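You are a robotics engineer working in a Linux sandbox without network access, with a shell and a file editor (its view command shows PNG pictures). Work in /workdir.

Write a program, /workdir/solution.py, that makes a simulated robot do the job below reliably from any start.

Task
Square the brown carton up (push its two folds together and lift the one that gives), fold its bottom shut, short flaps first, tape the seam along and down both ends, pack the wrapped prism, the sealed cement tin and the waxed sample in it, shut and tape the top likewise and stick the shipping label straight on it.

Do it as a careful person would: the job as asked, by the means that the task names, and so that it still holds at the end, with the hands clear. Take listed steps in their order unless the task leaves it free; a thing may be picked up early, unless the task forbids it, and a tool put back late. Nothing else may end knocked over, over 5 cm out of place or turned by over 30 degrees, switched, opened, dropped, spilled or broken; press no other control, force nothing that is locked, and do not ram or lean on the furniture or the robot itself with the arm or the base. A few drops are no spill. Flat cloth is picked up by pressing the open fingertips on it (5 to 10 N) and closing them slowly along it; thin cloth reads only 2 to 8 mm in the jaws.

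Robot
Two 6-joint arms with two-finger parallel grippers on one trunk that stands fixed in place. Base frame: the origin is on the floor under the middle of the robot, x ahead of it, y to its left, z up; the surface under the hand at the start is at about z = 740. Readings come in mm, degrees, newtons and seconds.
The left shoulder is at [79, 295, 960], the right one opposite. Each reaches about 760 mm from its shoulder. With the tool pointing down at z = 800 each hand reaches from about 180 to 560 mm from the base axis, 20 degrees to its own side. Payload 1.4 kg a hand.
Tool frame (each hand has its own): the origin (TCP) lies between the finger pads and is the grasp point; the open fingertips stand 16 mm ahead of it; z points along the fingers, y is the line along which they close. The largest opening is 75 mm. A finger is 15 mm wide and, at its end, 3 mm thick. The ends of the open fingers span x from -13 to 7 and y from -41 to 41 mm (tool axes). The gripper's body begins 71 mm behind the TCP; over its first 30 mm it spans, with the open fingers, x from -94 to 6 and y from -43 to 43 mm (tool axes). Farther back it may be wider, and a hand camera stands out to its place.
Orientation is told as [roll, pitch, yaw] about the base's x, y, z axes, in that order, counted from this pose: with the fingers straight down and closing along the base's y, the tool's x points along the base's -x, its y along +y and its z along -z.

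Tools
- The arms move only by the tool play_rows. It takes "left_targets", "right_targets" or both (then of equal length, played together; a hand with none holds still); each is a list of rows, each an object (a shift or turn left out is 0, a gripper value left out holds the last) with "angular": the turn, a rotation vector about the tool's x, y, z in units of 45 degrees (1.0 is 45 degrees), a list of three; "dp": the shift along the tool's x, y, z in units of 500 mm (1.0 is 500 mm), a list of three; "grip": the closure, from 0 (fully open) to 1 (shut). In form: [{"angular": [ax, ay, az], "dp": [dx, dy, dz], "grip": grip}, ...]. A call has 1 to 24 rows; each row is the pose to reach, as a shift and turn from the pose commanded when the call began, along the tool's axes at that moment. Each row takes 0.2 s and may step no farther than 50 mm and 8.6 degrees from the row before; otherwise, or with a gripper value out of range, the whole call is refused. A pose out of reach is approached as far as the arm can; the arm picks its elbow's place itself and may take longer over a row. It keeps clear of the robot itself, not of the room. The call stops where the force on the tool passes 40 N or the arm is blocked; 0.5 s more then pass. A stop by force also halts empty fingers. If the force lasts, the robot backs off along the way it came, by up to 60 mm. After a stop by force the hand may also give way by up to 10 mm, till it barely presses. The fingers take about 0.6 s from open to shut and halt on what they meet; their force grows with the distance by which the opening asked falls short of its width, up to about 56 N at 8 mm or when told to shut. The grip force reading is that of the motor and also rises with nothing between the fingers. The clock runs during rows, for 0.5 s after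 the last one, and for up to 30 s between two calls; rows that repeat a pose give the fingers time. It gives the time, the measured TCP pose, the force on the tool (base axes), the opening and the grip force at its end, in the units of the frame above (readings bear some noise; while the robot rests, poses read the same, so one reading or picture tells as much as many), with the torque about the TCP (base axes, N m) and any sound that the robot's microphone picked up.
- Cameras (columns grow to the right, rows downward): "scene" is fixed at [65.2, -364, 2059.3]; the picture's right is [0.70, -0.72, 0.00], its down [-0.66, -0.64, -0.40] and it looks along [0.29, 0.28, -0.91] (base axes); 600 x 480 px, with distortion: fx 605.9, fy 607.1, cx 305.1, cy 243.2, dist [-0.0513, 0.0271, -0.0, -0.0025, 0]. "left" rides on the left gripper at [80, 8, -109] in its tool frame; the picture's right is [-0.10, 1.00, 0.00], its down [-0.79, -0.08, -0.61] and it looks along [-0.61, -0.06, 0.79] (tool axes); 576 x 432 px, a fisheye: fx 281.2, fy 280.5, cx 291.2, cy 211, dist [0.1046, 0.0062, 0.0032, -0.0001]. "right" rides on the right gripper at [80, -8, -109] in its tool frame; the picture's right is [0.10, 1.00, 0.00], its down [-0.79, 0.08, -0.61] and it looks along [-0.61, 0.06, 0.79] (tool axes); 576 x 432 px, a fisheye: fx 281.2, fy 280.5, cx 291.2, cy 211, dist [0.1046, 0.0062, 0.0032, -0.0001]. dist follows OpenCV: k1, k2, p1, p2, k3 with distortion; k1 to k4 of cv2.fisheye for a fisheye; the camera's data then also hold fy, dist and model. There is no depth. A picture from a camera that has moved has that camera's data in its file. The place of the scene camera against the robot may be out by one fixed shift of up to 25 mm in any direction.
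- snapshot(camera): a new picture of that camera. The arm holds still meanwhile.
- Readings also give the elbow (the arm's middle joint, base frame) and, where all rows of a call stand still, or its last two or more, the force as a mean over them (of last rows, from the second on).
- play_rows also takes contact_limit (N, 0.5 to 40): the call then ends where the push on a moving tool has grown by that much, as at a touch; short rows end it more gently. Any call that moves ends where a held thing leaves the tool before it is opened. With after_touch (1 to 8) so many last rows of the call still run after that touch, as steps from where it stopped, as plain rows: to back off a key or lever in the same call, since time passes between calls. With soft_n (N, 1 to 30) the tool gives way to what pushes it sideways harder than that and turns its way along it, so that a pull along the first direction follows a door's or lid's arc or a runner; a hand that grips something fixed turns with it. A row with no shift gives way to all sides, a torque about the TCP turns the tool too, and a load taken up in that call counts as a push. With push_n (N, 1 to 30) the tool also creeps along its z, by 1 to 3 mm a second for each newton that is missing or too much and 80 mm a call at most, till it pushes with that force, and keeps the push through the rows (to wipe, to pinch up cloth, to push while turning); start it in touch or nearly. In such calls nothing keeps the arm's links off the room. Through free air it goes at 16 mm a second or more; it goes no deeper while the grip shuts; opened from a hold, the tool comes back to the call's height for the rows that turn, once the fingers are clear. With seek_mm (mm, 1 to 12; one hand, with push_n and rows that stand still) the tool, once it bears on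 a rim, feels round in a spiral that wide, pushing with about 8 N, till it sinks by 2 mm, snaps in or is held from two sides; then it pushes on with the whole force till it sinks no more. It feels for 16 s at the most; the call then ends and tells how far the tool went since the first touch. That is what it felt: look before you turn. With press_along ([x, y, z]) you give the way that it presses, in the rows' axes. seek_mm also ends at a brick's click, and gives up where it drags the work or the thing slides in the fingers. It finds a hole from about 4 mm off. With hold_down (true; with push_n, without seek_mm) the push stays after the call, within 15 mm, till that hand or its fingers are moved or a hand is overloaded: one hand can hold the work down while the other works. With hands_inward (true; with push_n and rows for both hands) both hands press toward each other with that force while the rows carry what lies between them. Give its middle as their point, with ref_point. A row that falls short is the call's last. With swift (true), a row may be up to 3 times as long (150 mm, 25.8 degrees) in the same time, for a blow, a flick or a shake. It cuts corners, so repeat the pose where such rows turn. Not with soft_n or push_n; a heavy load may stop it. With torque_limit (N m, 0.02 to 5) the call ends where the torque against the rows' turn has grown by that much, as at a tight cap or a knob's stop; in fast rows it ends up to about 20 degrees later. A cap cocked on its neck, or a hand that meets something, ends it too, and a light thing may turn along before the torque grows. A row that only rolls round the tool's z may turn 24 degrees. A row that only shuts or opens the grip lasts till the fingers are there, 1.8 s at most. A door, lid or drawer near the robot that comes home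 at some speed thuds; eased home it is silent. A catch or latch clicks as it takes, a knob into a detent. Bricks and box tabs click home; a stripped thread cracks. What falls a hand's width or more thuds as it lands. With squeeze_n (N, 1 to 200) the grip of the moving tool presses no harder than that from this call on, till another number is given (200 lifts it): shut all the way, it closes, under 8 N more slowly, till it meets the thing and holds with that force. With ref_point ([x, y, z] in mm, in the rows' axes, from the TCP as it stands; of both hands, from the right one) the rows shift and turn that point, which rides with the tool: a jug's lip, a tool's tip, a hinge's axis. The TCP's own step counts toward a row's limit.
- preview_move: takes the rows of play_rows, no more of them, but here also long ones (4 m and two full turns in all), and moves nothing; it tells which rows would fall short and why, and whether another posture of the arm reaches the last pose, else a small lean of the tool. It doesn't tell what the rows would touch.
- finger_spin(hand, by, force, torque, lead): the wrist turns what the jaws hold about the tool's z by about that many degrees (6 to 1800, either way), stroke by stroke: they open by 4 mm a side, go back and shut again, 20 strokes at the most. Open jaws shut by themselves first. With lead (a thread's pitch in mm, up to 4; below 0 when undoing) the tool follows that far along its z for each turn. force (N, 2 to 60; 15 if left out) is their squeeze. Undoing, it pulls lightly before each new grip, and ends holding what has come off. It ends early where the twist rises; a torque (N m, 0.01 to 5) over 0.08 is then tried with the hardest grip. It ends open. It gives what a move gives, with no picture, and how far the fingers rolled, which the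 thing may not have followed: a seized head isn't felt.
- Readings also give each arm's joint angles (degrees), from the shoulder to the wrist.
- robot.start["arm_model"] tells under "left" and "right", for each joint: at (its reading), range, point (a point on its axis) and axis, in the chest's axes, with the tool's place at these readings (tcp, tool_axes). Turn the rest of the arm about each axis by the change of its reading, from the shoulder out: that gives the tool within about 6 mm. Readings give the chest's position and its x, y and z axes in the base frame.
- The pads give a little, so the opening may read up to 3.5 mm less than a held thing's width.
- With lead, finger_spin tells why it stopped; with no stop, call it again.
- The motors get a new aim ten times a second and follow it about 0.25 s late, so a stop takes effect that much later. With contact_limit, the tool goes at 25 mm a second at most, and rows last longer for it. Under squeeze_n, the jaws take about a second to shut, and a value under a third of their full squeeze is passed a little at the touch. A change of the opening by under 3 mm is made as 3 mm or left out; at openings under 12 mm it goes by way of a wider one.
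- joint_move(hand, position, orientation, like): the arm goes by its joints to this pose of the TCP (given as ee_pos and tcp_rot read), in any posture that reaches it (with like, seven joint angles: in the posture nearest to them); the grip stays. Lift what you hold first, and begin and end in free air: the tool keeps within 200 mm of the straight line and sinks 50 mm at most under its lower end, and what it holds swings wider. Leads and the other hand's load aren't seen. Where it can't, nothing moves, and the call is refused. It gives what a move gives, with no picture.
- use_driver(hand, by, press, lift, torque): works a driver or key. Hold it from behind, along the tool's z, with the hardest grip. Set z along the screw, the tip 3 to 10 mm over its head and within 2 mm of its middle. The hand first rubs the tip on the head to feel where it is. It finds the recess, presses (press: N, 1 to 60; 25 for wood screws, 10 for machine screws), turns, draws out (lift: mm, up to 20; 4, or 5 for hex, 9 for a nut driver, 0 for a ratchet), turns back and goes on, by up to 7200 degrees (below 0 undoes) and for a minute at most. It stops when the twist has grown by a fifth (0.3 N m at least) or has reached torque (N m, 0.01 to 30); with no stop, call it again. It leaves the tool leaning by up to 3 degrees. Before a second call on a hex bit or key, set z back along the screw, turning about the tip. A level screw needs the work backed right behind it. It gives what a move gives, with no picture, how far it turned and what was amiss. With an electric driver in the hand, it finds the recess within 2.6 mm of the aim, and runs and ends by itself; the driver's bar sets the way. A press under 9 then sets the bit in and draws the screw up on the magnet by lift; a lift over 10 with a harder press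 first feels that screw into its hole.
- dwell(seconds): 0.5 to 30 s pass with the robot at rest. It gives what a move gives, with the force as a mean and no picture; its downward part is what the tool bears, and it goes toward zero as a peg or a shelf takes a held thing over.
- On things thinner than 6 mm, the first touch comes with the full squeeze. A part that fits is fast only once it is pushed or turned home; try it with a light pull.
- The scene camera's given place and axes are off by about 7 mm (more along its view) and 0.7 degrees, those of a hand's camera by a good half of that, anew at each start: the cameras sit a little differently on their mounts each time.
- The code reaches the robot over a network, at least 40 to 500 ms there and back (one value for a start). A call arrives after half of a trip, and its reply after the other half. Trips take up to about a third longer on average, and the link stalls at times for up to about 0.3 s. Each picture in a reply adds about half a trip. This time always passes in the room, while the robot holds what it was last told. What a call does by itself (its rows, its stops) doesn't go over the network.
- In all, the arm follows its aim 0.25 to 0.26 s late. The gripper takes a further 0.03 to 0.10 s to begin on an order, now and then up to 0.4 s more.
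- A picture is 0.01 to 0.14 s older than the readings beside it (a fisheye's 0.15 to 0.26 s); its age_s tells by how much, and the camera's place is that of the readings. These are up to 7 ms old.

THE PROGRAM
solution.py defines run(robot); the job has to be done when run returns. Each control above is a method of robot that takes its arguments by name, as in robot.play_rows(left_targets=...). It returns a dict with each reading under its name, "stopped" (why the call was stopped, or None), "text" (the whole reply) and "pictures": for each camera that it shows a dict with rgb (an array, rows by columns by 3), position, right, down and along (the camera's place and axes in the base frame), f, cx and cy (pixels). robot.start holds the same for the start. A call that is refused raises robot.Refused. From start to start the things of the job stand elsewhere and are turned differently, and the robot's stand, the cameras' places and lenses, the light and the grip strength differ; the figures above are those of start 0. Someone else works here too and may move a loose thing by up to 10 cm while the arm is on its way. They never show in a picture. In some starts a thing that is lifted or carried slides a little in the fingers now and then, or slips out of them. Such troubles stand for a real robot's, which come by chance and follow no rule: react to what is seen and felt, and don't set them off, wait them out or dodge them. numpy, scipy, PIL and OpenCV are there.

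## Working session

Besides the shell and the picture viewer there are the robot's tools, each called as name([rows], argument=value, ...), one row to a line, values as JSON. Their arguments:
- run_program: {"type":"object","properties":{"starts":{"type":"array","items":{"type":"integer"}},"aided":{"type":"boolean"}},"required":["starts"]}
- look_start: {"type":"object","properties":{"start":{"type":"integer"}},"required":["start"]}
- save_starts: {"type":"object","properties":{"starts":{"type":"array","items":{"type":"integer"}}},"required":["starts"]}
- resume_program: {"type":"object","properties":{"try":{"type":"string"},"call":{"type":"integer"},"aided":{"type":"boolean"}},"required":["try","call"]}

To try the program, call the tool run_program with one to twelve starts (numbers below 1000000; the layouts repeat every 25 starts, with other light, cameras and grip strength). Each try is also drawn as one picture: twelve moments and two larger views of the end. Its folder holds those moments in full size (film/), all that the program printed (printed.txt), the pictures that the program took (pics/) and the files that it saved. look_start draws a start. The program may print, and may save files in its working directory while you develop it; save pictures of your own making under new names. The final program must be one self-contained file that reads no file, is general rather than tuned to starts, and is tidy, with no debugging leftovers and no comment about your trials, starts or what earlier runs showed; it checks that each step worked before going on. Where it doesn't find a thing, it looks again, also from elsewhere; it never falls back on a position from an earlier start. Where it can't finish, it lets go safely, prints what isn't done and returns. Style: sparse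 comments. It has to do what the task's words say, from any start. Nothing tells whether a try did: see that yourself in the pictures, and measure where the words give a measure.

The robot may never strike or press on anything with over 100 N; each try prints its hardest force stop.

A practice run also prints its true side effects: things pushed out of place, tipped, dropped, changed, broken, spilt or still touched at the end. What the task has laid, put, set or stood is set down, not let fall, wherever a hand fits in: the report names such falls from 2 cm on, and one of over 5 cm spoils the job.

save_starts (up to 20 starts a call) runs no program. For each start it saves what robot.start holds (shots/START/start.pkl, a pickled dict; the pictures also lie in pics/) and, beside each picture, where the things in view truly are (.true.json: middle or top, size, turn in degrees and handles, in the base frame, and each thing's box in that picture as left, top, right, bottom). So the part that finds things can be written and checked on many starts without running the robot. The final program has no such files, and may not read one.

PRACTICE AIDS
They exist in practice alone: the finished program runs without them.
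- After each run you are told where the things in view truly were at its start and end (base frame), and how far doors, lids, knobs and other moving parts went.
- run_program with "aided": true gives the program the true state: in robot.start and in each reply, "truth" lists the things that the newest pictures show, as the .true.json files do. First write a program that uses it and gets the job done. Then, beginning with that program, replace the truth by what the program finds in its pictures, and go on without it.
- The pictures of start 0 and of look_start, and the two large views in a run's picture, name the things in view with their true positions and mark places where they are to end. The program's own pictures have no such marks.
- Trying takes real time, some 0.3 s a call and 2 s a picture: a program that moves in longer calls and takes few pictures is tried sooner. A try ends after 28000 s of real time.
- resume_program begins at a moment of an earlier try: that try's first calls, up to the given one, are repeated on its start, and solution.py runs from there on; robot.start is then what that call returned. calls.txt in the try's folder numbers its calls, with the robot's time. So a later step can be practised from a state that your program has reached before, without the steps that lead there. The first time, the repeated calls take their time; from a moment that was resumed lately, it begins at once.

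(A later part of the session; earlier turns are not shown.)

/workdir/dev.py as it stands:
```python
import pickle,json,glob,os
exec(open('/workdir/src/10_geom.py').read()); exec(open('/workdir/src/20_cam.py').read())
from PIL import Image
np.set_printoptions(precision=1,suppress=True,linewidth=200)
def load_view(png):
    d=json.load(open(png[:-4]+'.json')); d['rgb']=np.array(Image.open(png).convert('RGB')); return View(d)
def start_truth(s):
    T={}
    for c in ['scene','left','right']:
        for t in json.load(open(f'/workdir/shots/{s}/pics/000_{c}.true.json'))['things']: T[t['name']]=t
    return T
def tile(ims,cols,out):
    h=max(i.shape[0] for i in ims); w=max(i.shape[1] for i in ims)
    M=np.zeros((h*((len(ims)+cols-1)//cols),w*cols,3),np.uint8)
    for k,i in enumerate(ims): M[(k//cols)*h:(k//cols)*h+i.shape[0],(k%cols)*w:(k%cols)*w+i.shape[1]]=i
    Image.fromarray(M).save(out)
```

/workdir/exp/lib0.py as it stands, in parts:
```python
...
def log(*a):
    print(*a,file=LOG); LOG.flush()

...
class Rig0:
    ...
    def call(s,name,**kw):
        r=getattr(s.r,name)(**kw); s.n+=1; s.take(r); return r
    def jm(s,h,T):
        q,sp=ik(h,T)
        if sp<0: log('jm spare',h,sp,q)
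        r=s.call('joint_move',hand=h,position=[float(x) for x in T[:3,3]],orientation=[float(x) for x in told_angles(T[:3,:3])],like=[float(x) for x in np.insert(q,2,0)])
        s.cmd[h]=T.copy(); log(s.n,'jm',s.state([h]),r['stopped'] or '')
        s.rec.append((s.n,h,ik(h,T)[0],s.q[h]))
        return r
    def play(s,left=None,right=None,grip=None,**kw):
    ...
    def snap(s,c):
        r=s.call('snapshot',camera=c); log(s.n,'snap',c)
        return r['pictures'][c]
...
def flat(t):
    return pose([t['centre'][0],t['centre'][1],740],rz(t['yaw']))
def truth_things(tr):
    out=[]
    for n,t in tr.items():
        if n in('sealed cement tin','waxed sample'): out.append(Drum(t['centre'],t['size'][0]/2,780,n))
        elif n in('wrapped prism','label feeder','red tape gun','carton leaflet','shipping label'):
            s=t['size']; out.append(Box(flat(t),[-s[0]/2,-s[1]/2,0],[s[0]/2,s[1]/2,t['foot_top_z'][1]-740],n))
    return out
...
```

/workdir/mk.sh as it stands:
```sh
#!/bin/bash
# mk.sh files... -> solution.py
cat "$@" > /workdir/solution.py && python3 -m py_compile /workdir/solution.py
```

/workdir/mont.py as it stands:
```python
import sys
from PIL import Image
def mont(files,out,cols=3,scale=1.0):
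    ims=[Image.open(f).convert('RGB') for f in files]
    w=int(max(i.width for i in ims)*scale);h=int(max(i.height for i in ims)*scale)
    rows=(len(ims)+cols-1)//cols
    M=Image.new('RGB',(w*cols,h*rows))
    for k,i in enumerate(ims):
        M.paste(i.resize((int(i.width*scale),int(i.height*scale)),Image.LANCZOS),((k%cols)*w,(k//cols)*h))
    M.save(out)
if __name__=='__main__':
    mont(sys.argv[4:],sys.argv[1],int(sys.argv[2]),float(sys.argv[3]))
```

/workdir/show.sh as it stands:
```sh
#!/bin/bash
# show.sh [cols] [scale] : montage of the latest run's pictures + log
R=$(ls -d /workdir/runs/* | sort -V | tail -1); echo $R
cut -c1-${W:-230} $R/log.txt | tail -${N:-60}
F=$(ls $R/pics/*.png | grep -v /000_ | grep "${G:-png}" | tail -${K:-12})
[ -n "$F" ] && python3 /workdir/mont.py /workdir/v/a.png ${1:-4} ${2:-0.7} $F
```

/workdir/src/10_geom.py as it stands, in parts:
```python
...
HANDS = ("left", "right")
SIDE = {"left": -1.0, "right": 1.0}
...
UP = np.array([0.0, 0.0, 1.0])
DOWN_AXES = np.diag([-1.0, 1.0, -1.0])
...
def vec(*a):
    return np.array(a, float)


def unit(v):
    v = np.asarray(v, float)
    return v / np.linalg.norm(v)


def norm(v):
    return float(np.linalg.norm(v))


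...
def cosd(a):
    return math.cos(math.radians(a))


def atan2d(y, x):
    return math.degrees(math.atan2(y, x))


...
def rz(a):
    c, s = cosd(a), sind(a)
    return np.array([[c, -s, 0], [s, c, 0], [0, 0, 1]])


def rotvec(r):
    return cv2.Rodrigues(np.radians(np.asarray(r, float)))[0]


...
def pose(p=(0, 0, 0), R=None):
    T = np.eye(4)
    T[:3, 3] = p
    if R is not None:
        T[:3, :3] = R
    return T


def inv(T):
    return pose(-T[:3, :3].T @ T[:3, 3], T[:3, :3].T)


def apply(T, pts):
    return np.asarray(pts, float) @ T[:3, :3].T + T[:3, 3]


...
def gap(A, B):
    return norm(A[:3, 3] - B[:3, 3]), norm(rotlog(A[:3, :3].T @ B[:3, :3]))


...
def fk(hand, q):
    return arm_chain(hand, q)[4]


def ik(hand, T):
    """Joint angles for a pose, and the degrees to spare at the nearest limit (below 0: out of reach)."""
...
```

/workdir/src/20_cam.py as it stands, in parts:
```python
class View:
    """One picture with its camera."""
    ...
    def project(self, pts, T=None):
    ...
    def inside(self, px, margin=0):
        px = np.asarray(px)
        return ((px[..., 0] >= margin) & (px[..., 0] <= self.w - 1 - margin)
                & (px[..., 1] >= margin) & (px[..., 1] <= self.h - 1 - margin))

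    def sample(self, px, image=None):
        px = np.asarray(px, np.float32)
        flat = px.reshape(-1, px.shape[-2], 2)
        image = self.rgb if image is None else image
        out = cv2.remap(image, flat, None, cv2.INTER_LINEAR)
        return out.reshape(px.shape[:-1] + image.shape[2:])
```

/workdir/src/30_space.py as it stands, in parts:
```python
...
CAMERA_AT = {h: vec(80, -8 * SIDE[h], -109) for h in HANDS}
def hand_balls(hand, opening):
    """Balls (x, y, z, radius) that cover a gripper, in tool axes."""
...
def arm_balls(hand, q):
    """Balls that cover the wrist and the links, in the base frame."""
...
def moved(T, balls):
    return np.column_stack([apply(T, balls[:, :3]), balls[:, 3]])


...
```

```bash
cd /workdir; ./show.sh
```

```text
/workdir/runs/006_start20
(63, {'wrapped p': 23, 'sealed ce': 14}) (17, {})
jm spare right -4.975272187380412 [-9.5 74.2 19.4 93.  76.5 63.7]
1 jm r p[ 541.8 -318.7  853.4] e[ -1.4 -16.1  -0.2] F[-6.   0.3  0. ] o74.9 g0.0 
2 jm l p[414.9 115.  851.6] e[-8.6 11.  -2.3] F[ 0.6 -0.2  1.2] o74.9 g0.0 
3 t4.4 l p[423.6 105.7 856.7] e[0.1 1.7 2.8] F[0.9 0.2 1.7] o0.0 g37.2 
4 t5.6 l p[422.4 105.8 781.8] e[-1.1  1.8  7.9] F[ 0.7 -0.6  1.4] o0.0 g37.8 
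5 t6.4 l p[428.  103.9 775.6] e[3.6 1.3 9.5] F[-0.2 -0.1  0.8] o0.0 g37.5 
6 t7.2 l p[428.3 102.6 775.5] e[ 8.   0.3 10.6] F[ 0.5 -0.1  1.6] o0.0 g37.2 
7 t8.5 l p[423.2 102.6 756.2] e[ 2.9  0.3 15.3] F[-1.   1.9  5.8] o0.0 g37.1 
8 t10.0 r p[ 542.9 -307.6  784.5] e[ 0.3 -6.9 10.9] F[ 1.3 -0.7  1.2] o74.9 g0.1 
9 t10.8 r p[ 536.3 -302.   767.5] e[-5.3 -7.8  4.3] F[-4.3  0.8  0.9] o74.9 g0.1 
10 t11.6 r p[ 550.6 -301.7  777.9] e[ 3.1 -9.1  8. ] F[-4.9  0.1  0.7] o74.9 g0.1 
11 t12.9 r p[ 545.1 -300.5  758.7] e[-2.4 -7.9 10.8] F[-2.5 -0.2  1.3] o74.9 g0.0 
12 t14.9 l p[425.3  95.5 756.1] e[-1.9 17.3 15.2] F[-4.   7.2  7.9] o0.0 g37.2 | r p[ 547.5 -288.3  757.7] e[  9.6 -29.4   9.8] F[ 4.4 -7.8  6.9] o74.9 g0.0 
13 snap right
14 snap left
15 snap scene
backB=0 backT=0 backwall=178 frontB=0 frontT=0 leftB=0 leftT=0 leftwall=2 {'centre': [463.0, -23.0, 742.0], 'yaw': -74.0, 'tilt': 0}
16 t17.4 r p[ 529.5 -262.9  779.1] e[ -0.3  -7.  -18.1] F[ 3.9 -1.  -0.4] o74.9 g0.1 
17 snap scene
backB=0 backT=0 backwall=178 frontB=0 frontT=0 leftB=0 leftT=0 leftwall=2 {'centre': [459.0, -11.0, 742.0], 'yaw': -75.0, 'tilt': 0}
18 t20.3 r p[ 520.4 -225.   834.3] e[  1.5  -7.1 -17.4] F[ 4.6 -1.3  0. ] o74.9 g0.0 
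19 snap scene
backB=0 backT=0 backwall=178 frontB=0 frontT=0 leftB=0 leftT=0 leftwall=2 {'centre': [459.0, -11.0, 742.0], 'yaw': -75.0, 'tilt': 0}
20 t24.1 r p[ 488.5 -132.7  864.2] e[ -4.1  -6.5 -15.7] F[ 5.1  0.  -0.6] o74.9 g0.0 
21 snap scene
backB=0 backT=0 backwall=178 frontB=0 frontT=0 leftB=0 leftT=0 leftwall=2 {'centre': [459.0, -11.0, 742.0], 'yaw': -75.0, 'tilt': 0}
!! spare right -2.765061816443975 [-0.9 57.3 36.4 90.8 75.7 72.5]
22 t26.5 r p[ 521.9 -223.4  928.4] e[0.8 2.3 4.8] F[-4.5  0.4 -2.3] o74.9 g0.0 
23 snap scene
backB=0 backT=0 backwall=178 frontB=0 frontT=0 leftB=0 leftT=0 leftwall=2 {'centre': [459.0, -11.0, 742.0], 'yaw': -75.0, 'tilt': 0}
25 snap scene
backB=0 backT=0 backwall=178 frontB=0 frontT=0 leftB=0 leftT=0 leftwall=2 {'centre': [459.0, -11.0, 742.0], 'yaw': -75.0, 'tilt': 0}
```

View /workdir/v/a.png

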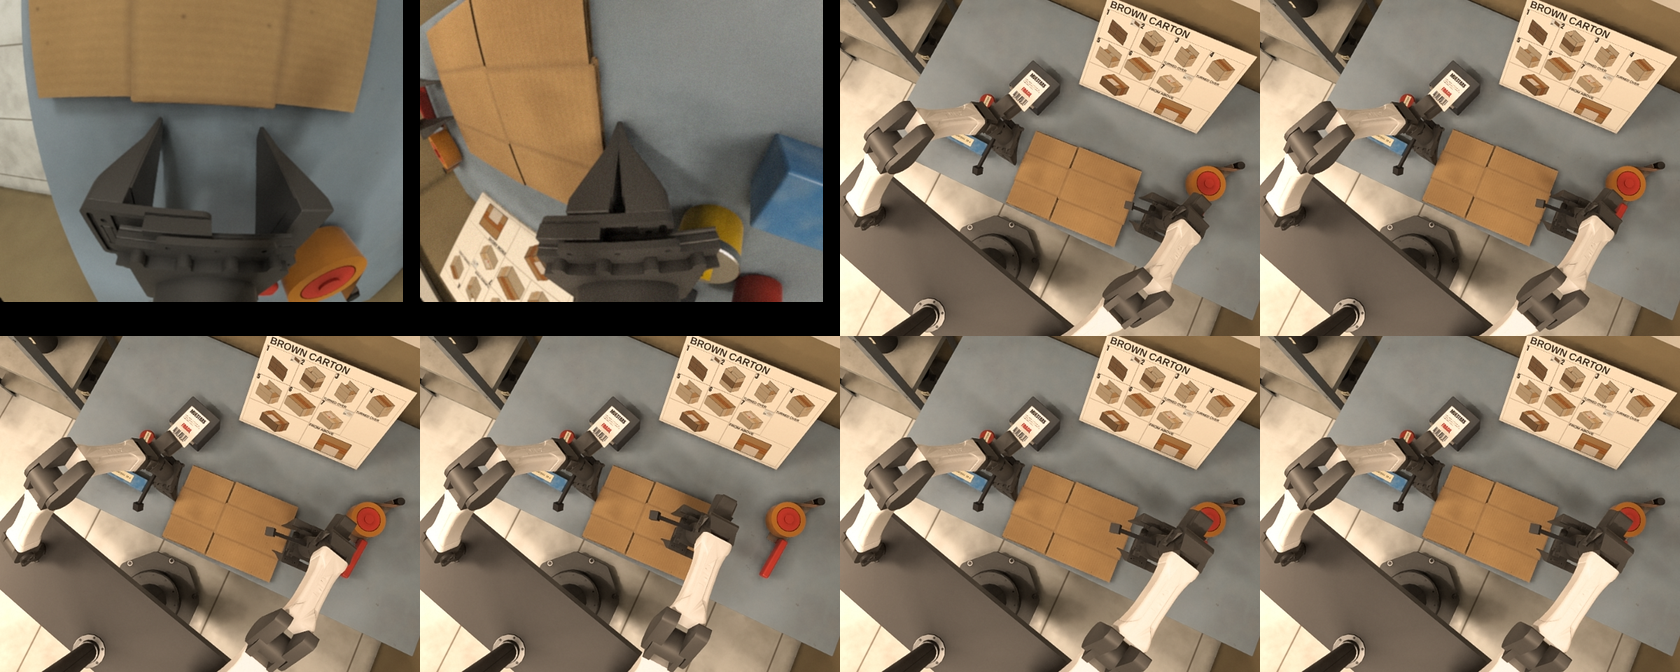

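```bash
cd /workdir
cat > exp/e3.py <<'E'
def run(robot):
    g=Rig0(robot); TH=truth_things(g.truth)
    rng=np.random.default_rng(int(abs(robot.start['left_ee_pos'][0])*10))
    g.jm('right',pose([300,-430,1000],DOWN_AXES)); g.jm('left',pose([300,430,1000],DOWN_AXES))
    g.snap('scene'); 
    C=flat(g.truth['brown carton']); data=[]; mid=apply(C,[75,0,10])
    for h in HANDS:
        home=ik(h,pose([300,-430*SIDE[h],1000],DOWN_AXES))[0]
        q=ik(h,g.cmd[h])[0]
        def safe(q):
            T=fk(h,q); B=np.vstack([moved(T,hand_balls(h,75)),arm_balls(h,q)[:-3]])
            return (B[:,2]-B[:,3]).min()>850 and B[:,0].max()<660 and (B[:,0]-B[:,3])[B[:,2]<1000].min()>150 and (B[:,1]*SIDE[h]).max()<230
        k=0
        while k<22:
            q2=rng.uniform([-20,-20,35,-50,45,-105],[55,65,140,80,135,105]); 
            if k%3==2: q2=q+rng.normal(0,1,6)*[2,2,2,3,3,3]
            T=fk(h,q2); cam=apply(T,CAMERA_AT[h]); d=T[:3,:3].T@unit(mid-cam)
            if d@unit([-0.25,0,0.95])<cosd(25) or not 220<norm(mid-cam)<480 or ik(h,T)[1]<4: continue
            if not all(safe(q+(q2-q)*t) for t in np.linspace(0,1,9)): continue
            n=1
            while True:
                P=[fk(h,q+(q2-q)*(i+1)/n) for i in range(n)]
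                if all(gap(a,b)[0]<35 and gap(a,b)[1]<7 for a,b in zip([fk(h,q)]+P,P)): break
                n+=1
            r=g.play(**{h:P}); q1=g.q[h].copy(); F1=r[h+'_force']+r[h+'_moment']
            r=g.call('dwell',seconds=1.0)
            pic=g.snap(h)
            data.append(dict(h=h,q0=q,cmd=q2,q1=q1,q2=g.q[h].copy(),T=g.meas[h],F=r[h+'_force']+r[h+'_moment'],pic=pic,stopped=r['stopped']))
            q=q2;k+=1
        g.jm(h,fk(h,home))
    pickle.dump(dict(data=data,truth=g.truth,scene=g.snap('scene')),open('data.pkl','wb'))
E
./mk.sh src/[123]0*.py exp/lib0.py exp/e3.py
```

```text
(no output)
```

run_program(starts=[20,19,3], aided=true)

```text
start 20: the program ran to its end; ended at 190 s after 139 calls; force stops 0; side effects: none; picture: runs/007_start20/film.png
truly, at the start (base frame, mm): brown carton middle [463.0, -23.0, 742.0], turned -74.0 degrees; wrapped prism middle [385.0, 274.0, 760.0], turned -79.0 degrees; brown carton inside top [420.0, -35.0, 818.0], turned -74.0 degrees; sealed cement tin middle [476.0, 202.0, 760.0], turned -155.0 degrees; waxed sample middle [526.0, 292.0, 760.0], turned -165.0 degrees; shipping label middle [624.0, 200.0, 815.0], turned -95.0 degrees; brown carton left bottom flap middle [371.0, -13.0, 748.0], turned to 0.0 degrees (shut 90.0, open 0.0); brown carton front bottom flap middle [377.0, -48.0, 742.0], turned to 0.0 degrees (shut 90.0, open 0.0); brown carton left wall middle [453.0, 11.0, 748.0], turned to 2.0 degrees (shut 90.0, open 0.0); brown carton back bottom flap middle [419.0, -191.0, 751.0], turned to 0.0 degrees (shut 90.0, open 0.0); brown carton back wall middle [505.0, -167.0, 751.0], turned to 178.0 degrees (shut 90.0, open 0.0); brown carton left top flap middle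 [534.0, 35.0, 748.0], turned to 0.0 degrees (shut 90.0, open 0.0); brown carton front top flap middle [548.0, 2.0, 742.0], turned to 0.0 degrees (shut 90.0, open 0.0); label feeder middle [650.0, 198.0, 777.0], turned -95.0 degrees; brown carton back top flap middle [590.0, -142.0, 751.0], turned to 0.0 degrees (shut 90.0, open 0.0)
truly, at the end (base frame, mm): brown carton middle [463.0, -23.0, 742.0], turned -74.0 degrees; wrapped prism middle [385.0, 274.0, 760.0], turned -79.0 degrees; brown carton inside top [420.0, -35.0, 818.0], turned -74.0 degrees; sealed cement tin middle [476.0, 202.0, 760.0], turned -155.0 degrees; waxed sample middle [526.0, 292.0, 760.0], turned -165.0 degrees; shipping label middle [624.0, 200.0, 815.0], turned -95.0 degrees; brown carton right bottom flap middle [433.0, -224.0, 744.0], turned to -0.0 degrees (shut 90.0, open 0.0); brown carton back bottom flap middle [419.0, -191.0, 751.0], turned to 0.0 degrees (shut 90.0, open 0.0); brown carton back wall middle [505.0, -167.0, 751.0], turned to 178.0 degrees (shut 90.0, open 0.0)
truly, parts that move: brown carton left bottom flap turns from 90 (shut) to 0 (open) degrees: 0 at the start, 0 to 0 on the way, 0 at the end; brown carton front bottom flap turns from 90 (shut) to 0 (open) degrees: 0 at the start, 0 to 0 on the way, 0 at the end; brown carton left wall turns from 90 (shut) to 0 (open) degrees: 2 at the start, 2 to 2 on the way, 2 at the end; brown carton back bottom flap turns from 90 (shut) to 0 (open) degrees: 0 at the start, 0 to 0 on the way, 0 at the end; brown carton back wall turns from 90 (shut) to 0 (open) degrees: 178 at the start, 178 to 178 on the way, 178 at the end; brown carton left top flap turns from 90 (shut) to 0 (open) degrees: 0 at the start, 0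 to 0 on the way, 0 at the end; brown carton front top flap turns from 90 (shut) to 0 (open) degrees: 0 at the start, 0 to 0 on the way, 0 at the end; brown carton back top flap turns from 90 (shut) to 0 (open) degrees: 0 at the start, 0 to 0 on the way, 0 at the end

start 19: the program crashed; ended at 54 s after 39 calls; force stops 0; side effects: none; picture: runs/007_start19/film.png
truly, at the start (base frame, mm): brown carton middle [497.0, 6.0, 742.0], turned -96.0 degrees; wrapped prism middle [327.0, 183.0, 760.0], turned -85.0 degrees; brown carton inside top [453.0, 11.0, 818.0], turned -96.0 degrees; sealed cement tin middle [416.0, 201.0, 760.0], turned 142.0 degrees; waxed sample middle [340.0, 338.0, 760.0], turned -47.0 degrees; shipping label middle [569.0, 245.0, 815.0], turned -63.0 degrees; brown carton front bottom flap middle [409.0, 16.0, 742.0], turned to 0.0 degrees (shut 90.0, open 0.0); brown carton left bottom flap middle [417.0, 51.0, 748.0], turned to 0.0 degrees (shut 90.0, open 0.0); brown carton back bottom flap middle [393.0, -133.0, 751.0], turned to 0.0 degrees (shut 90.0, open 0.0); brown carton left wall middle [501.0, 41.0, 748.0], turned to 2.0 degrees (shut 90.0, open 0.0); brown carton back wall middle [481.0, -143.0, 751.0], turned to 178.0 degrees (shut 90.0, open 0.0); label feeder middle [593.0, 257.0, 777.0], turned -63.0 degrees; brown carton left top flap middle [586.0, 32.0, 748.0], turned to 0.0 degrees (shut 90.0, open 0.0); brown carton front top flap middle [586.0, -3.0, 742.0], turned to 0.0 degrees (shut 90.0, open 0.0); brown carton back top flap middle [569.0, -152.0, 751.0], turned to 0.0 degrees (shut 90.0, open 0.0)
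truly, at the end (base frame, mm): brown carton middle [497.0, 6.0, 742.0], turned -96.0 degrees; wrapped prism middle [327.0, 183.0, 760.0], turned -85.0 degrees; brown carton inside top [453.0, 11.0, 818.0], turned -96.0 degrees; sealed cement tin middle [416.0, 201.0, 760.0], turned 142.0 degrees; waxed sample middle [340.0, 338.0, 760.0], turned -47.0 degrees; shipping label middle [569.0, 245.0, 815.0], turned -63.0 degrees; brown carton left wall middle [501.0, 41.0, 748.0], turned to 2.0 degrees (shut 90.0, open 0.0); brown carton left bottom flap middle [417.0, 51.0, 748.0], turned to 0.0 degrees (shut 90.0, open 0.0); brown carton front bottom flap middle [409.0, 16.0, 742.0], turned to 0.0 degrees (shut 90.0, open 0.0); brown carton left top flap middle [586.0, 32.0, 748.0], turned to 0.0 degrees (shut 90.0, open 0.0); brown carton front top flap middle [586.0, -3.0, 742.0], turned to 0.0 degrees (shut 90.0, open 0.0); label feeder middle [593.0, 257.0, 777.0], turned -63.0 degrees; brown carton back wall middle [481.0, -143.0, 751.0], turned to 178.0 degrees (shut 90.0, open 0.0); brown carton back bottom flap middle [393.0, -133.0, 751.0], turned to 0.0 degrees (shut 90.0, open 0.0); brown carton back top flap middle [569.0, -152.0, 751.0], turned to 0.0 degrees (shut 90.0, open 0.0); brown carton right bottom flap middle [393.0, -168.0, 744.0], turned to -0.0 degrees (shut 90.0, open 0.0)
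truly, parts that move: brown carton front bottom flap turns from 90 (shut) to 0 (open) degrees: 0 at the start, 0 to 0 on the way, 0 at the end; brown carton left bottom flap turns from 90 (shut) to 0 (open) degrees: 0 at the start, 0 to 0 on the way, 0 at the end; brown carton back bottom flap turns from 90 (shut) to 0 (open) degrees: 0 at the start, 0 to 0 on the way, 0 at the end; brown carton left wall turns from 90 (shut) to 0 (open) degrees: 2 at the start, 2 to 2 on the way, 2 at the end; brown carton back wall turns from 90 (shut) to 0 (open) degrees: 178 at the start, 178 to 178 on the way, 178 at the end; brown carton left top flap turns from 90 (shut) to 0 (open) degrees: 0 at the start, 0 to 0 on the way, 0 at the end; brown carton front top flap turns from 90 (shut) to 0 (open) degrees: 0 at the start, 0 to 0 on the way, 0 at the end; brown carton back top flap turns from 90 (shut) to 0 (open) degrees: 0 at the start, 0 to 0 on the way, 0 at the end
Traceback (most recent call last):
  File "solution.py", line 447, in run
    if not all(safe(q+(q2-q)*t) for t in np.linspace(0,1,9)): continue
           ~~~^^^^^^^^^^^^^^^^^^^^^^^^^^^^^^^^^^^^^^^^^^^^^^
  File "solution.py", line 447, in <genexpr>
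    if not all(safe(q+(q2-q)*t) for t in np.linspace(0,1,9)): continue
               ~~~~^^^^^^^^^^^^
  File "solution.py", line 440, in safe
    return (B[:,2]-B[:,3]).min()>850 and B[:,0].max()<660 and (B[:,0]-B[:,3])[B[:,2]<1000].min()>150 and (B[:,1]*SIDE[h]).max()<230
                                                              ~~~~~~~~~~~~~~~~~~~~~~~~~~~~~~~~^^
ValueError: zero-size array to reduction operation minimum which has no identity

start 3: the program crashed; ended at 17 s after 12 calls; force stops 0; side effects: none; picture: runs/007_start3/film.png
truly, at the start (base frame, mm): brown carton middle [462.0, -30.0, 742.0], turned -95.0 degrees; wrapped prism middle [276.0, 168.0, 760.0], turned 108.0 degrees; brown carton inside top [418.0, -26.0, 818.0], turned -95.0 degrees; sealed cement tin middle [375.0, 173.0, 760.0], turned 152.0 degrees; waxed sample middle [329.0, 332.0, 760.0], turned 135.0 degrees; shipping label middle [459.0, 256.0, 815.0], turned -72.0 degrees; brown carton left bottom flap middle [381.0, 13.0, 748.0], turned to 0.0 degrees (shut 90.0, open 0.0); brown carton front bottom flap middle [373.0, -22.0, 742.0], turned to 0.0 degrees (shut 90.0, open 0.0); label feeder middle [484.0, 264.0, 777.0], turned -72.0 degrees; brown carton back bottom flap middle [359.0, -171.0, 751.0], turned to 0.0 degrees (shut 90.0, open 0.0); brown carton left wall middle [465.0, 5.0, 748.0], turned to 2.0 degrees (shut 90.0, open 0.0); brown carton back wall middle [448.0, -180.0, 751.0], turned to 178.0 degrees (shut 90.0, open 0.0); brown carton left top flap middle [550.0, -4.0, 748.0], turned to 0.0 degrees (shut 90.0, open 0.0); brown carton front top flap middle [550.0, -39.0, 742.0], turned to 0.0 degrees (shut 90.0, open 0.0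); brown carton back top flap middle [536.0, -188.0, 751.0], turned to 0.0 degrees (shut 90.0, open 0.0)
truly, at the end (base frame, mm): wrapped prism middle [276.0, 168.0, 760.0], turned 108.0 degrees; brown carton inside top [418.0, -26.0, 818.0], turned -95.0 degrees; sealed cement tin middle [375.0, 173.0, 760.0], turned 152.0 degrees; waxed sample middle [329.0, 332.0, 760.0], turned 135.0 degrees; shipping label middle [459.0, 256.0, 815.0], turned -72.0 degrees; brown carton left top flap middle [550.0, -4.0, 748.0], turned to 0.0 degrees (shut 90.0, open 0.0); brown carton front top flap middle [550.0, -39.0, 742.0], turned to 0.0 degrees (shut 90.0, open 0.0); brown carton left wall middle [465.0, 5.0, 748.0], turned to 2.0 degrees (shut 90.0, open 0.0); brown carton left bottom flap middle [381.0, 13.0, 748.0], turned to 0.0 degrees (shut 90.0, open 0.0); brown carton back top flap middle [536.0, -188.0, 751.0], turned to 0.0 degrees (shut 90.0, open 0.0); brown carton front bottom flap middle [373.0, -22.0, 742.0], turned to 0.0 degrees (shut 90.0, open 0.0); brown carton back wall middle [448.0, -180.0, 751.0], turned to 178.0 degrees (shut 90.0, open 0.0); brown carton right wall middle [444.0, -215.0, 744.0], turned to 2.0 degrees (shut 90.0, open 0.0); carton leaflet middle [773.0, 46.0, 873.0], turned -64.0 degrees; brown carton back bottom flap middle [359.0, -171.0, 751.0], turned to 0.0 degrees (shut 90.0, open 0.0); brown carton right bottom flap middle [360.0, -206.0, 744.0], turned to -0.0 degrees (shut 90.0, open 0.0)
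truly, parts that move: brown carton left bottom flap turns from 90 (shut) to 0 (open) degrees: 0 at the start, 0 to 0 on the way, 0 at the end; brown carton front bottom flap turns from 90 (shut) to 0 (open) degrees: 0 at the start, 0 to 0 on the way, 0 at the end; brown carton back bottom flap turns from 90 (shut) to 0 (open) degrees: 0 at the start, 0 to 0 on the way, 0 at the end; brown carton left wall turns from 90 (shut) to 0 (open) degrees: 2 at the start, 2 to 2 on the way, 2 at the end; brown carton back wall turns from 90 (shut) to 0 (open) degrees: 178 at the start, 178 to 178 on the way, 178 at the end; brown carton left top flap turns from 90 (shut) to 0 (open) degrees: 0 at the start, 0 to 0 on the way, 0 at the end; brown carton front top flap turns from 90 (shut) to 0 (open) degrees: 0 at the start, 0 to 0 on the way, 0 at the end; brown carton back top flap turns from 90 (shut) to 0 (open) degrees: 0 at the start, 0 to 0 on the way, 0 at the end
Traceback (most recent call last):
  File "solution.py", line 447, in run
    if not all(safe(q+(q2-q)*t) for t in np.linspace(0,1,9)): continue
           ~~~^^^^^^^^^^^^^^^^^^^^^^^^^^^^^^^^^^^^^^^^^^^^^^
  File "solution.py", line 447, in <genexpr>
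    if not all(safe(q+(q2-q)*t) for t in np.linspace(0,1,9)): continue
               ~~~~^^^^^^^^^^^^
  File "solution.py", line 440, in safe
    return (B[:,2]-B[:,3]).min()>850 and B[:,0].max()<660 and (B[:,0]-B[:,3])[B[:,2]<1000].min()>150 and (B[:,1]*SIDE[h]).max()<230
                                                              ~~~~~~~~~~~~~~~~~~~~~~~~~~~~~~~~^^
ValueError: zero-size array to reduction operation minimum which has no identity
```

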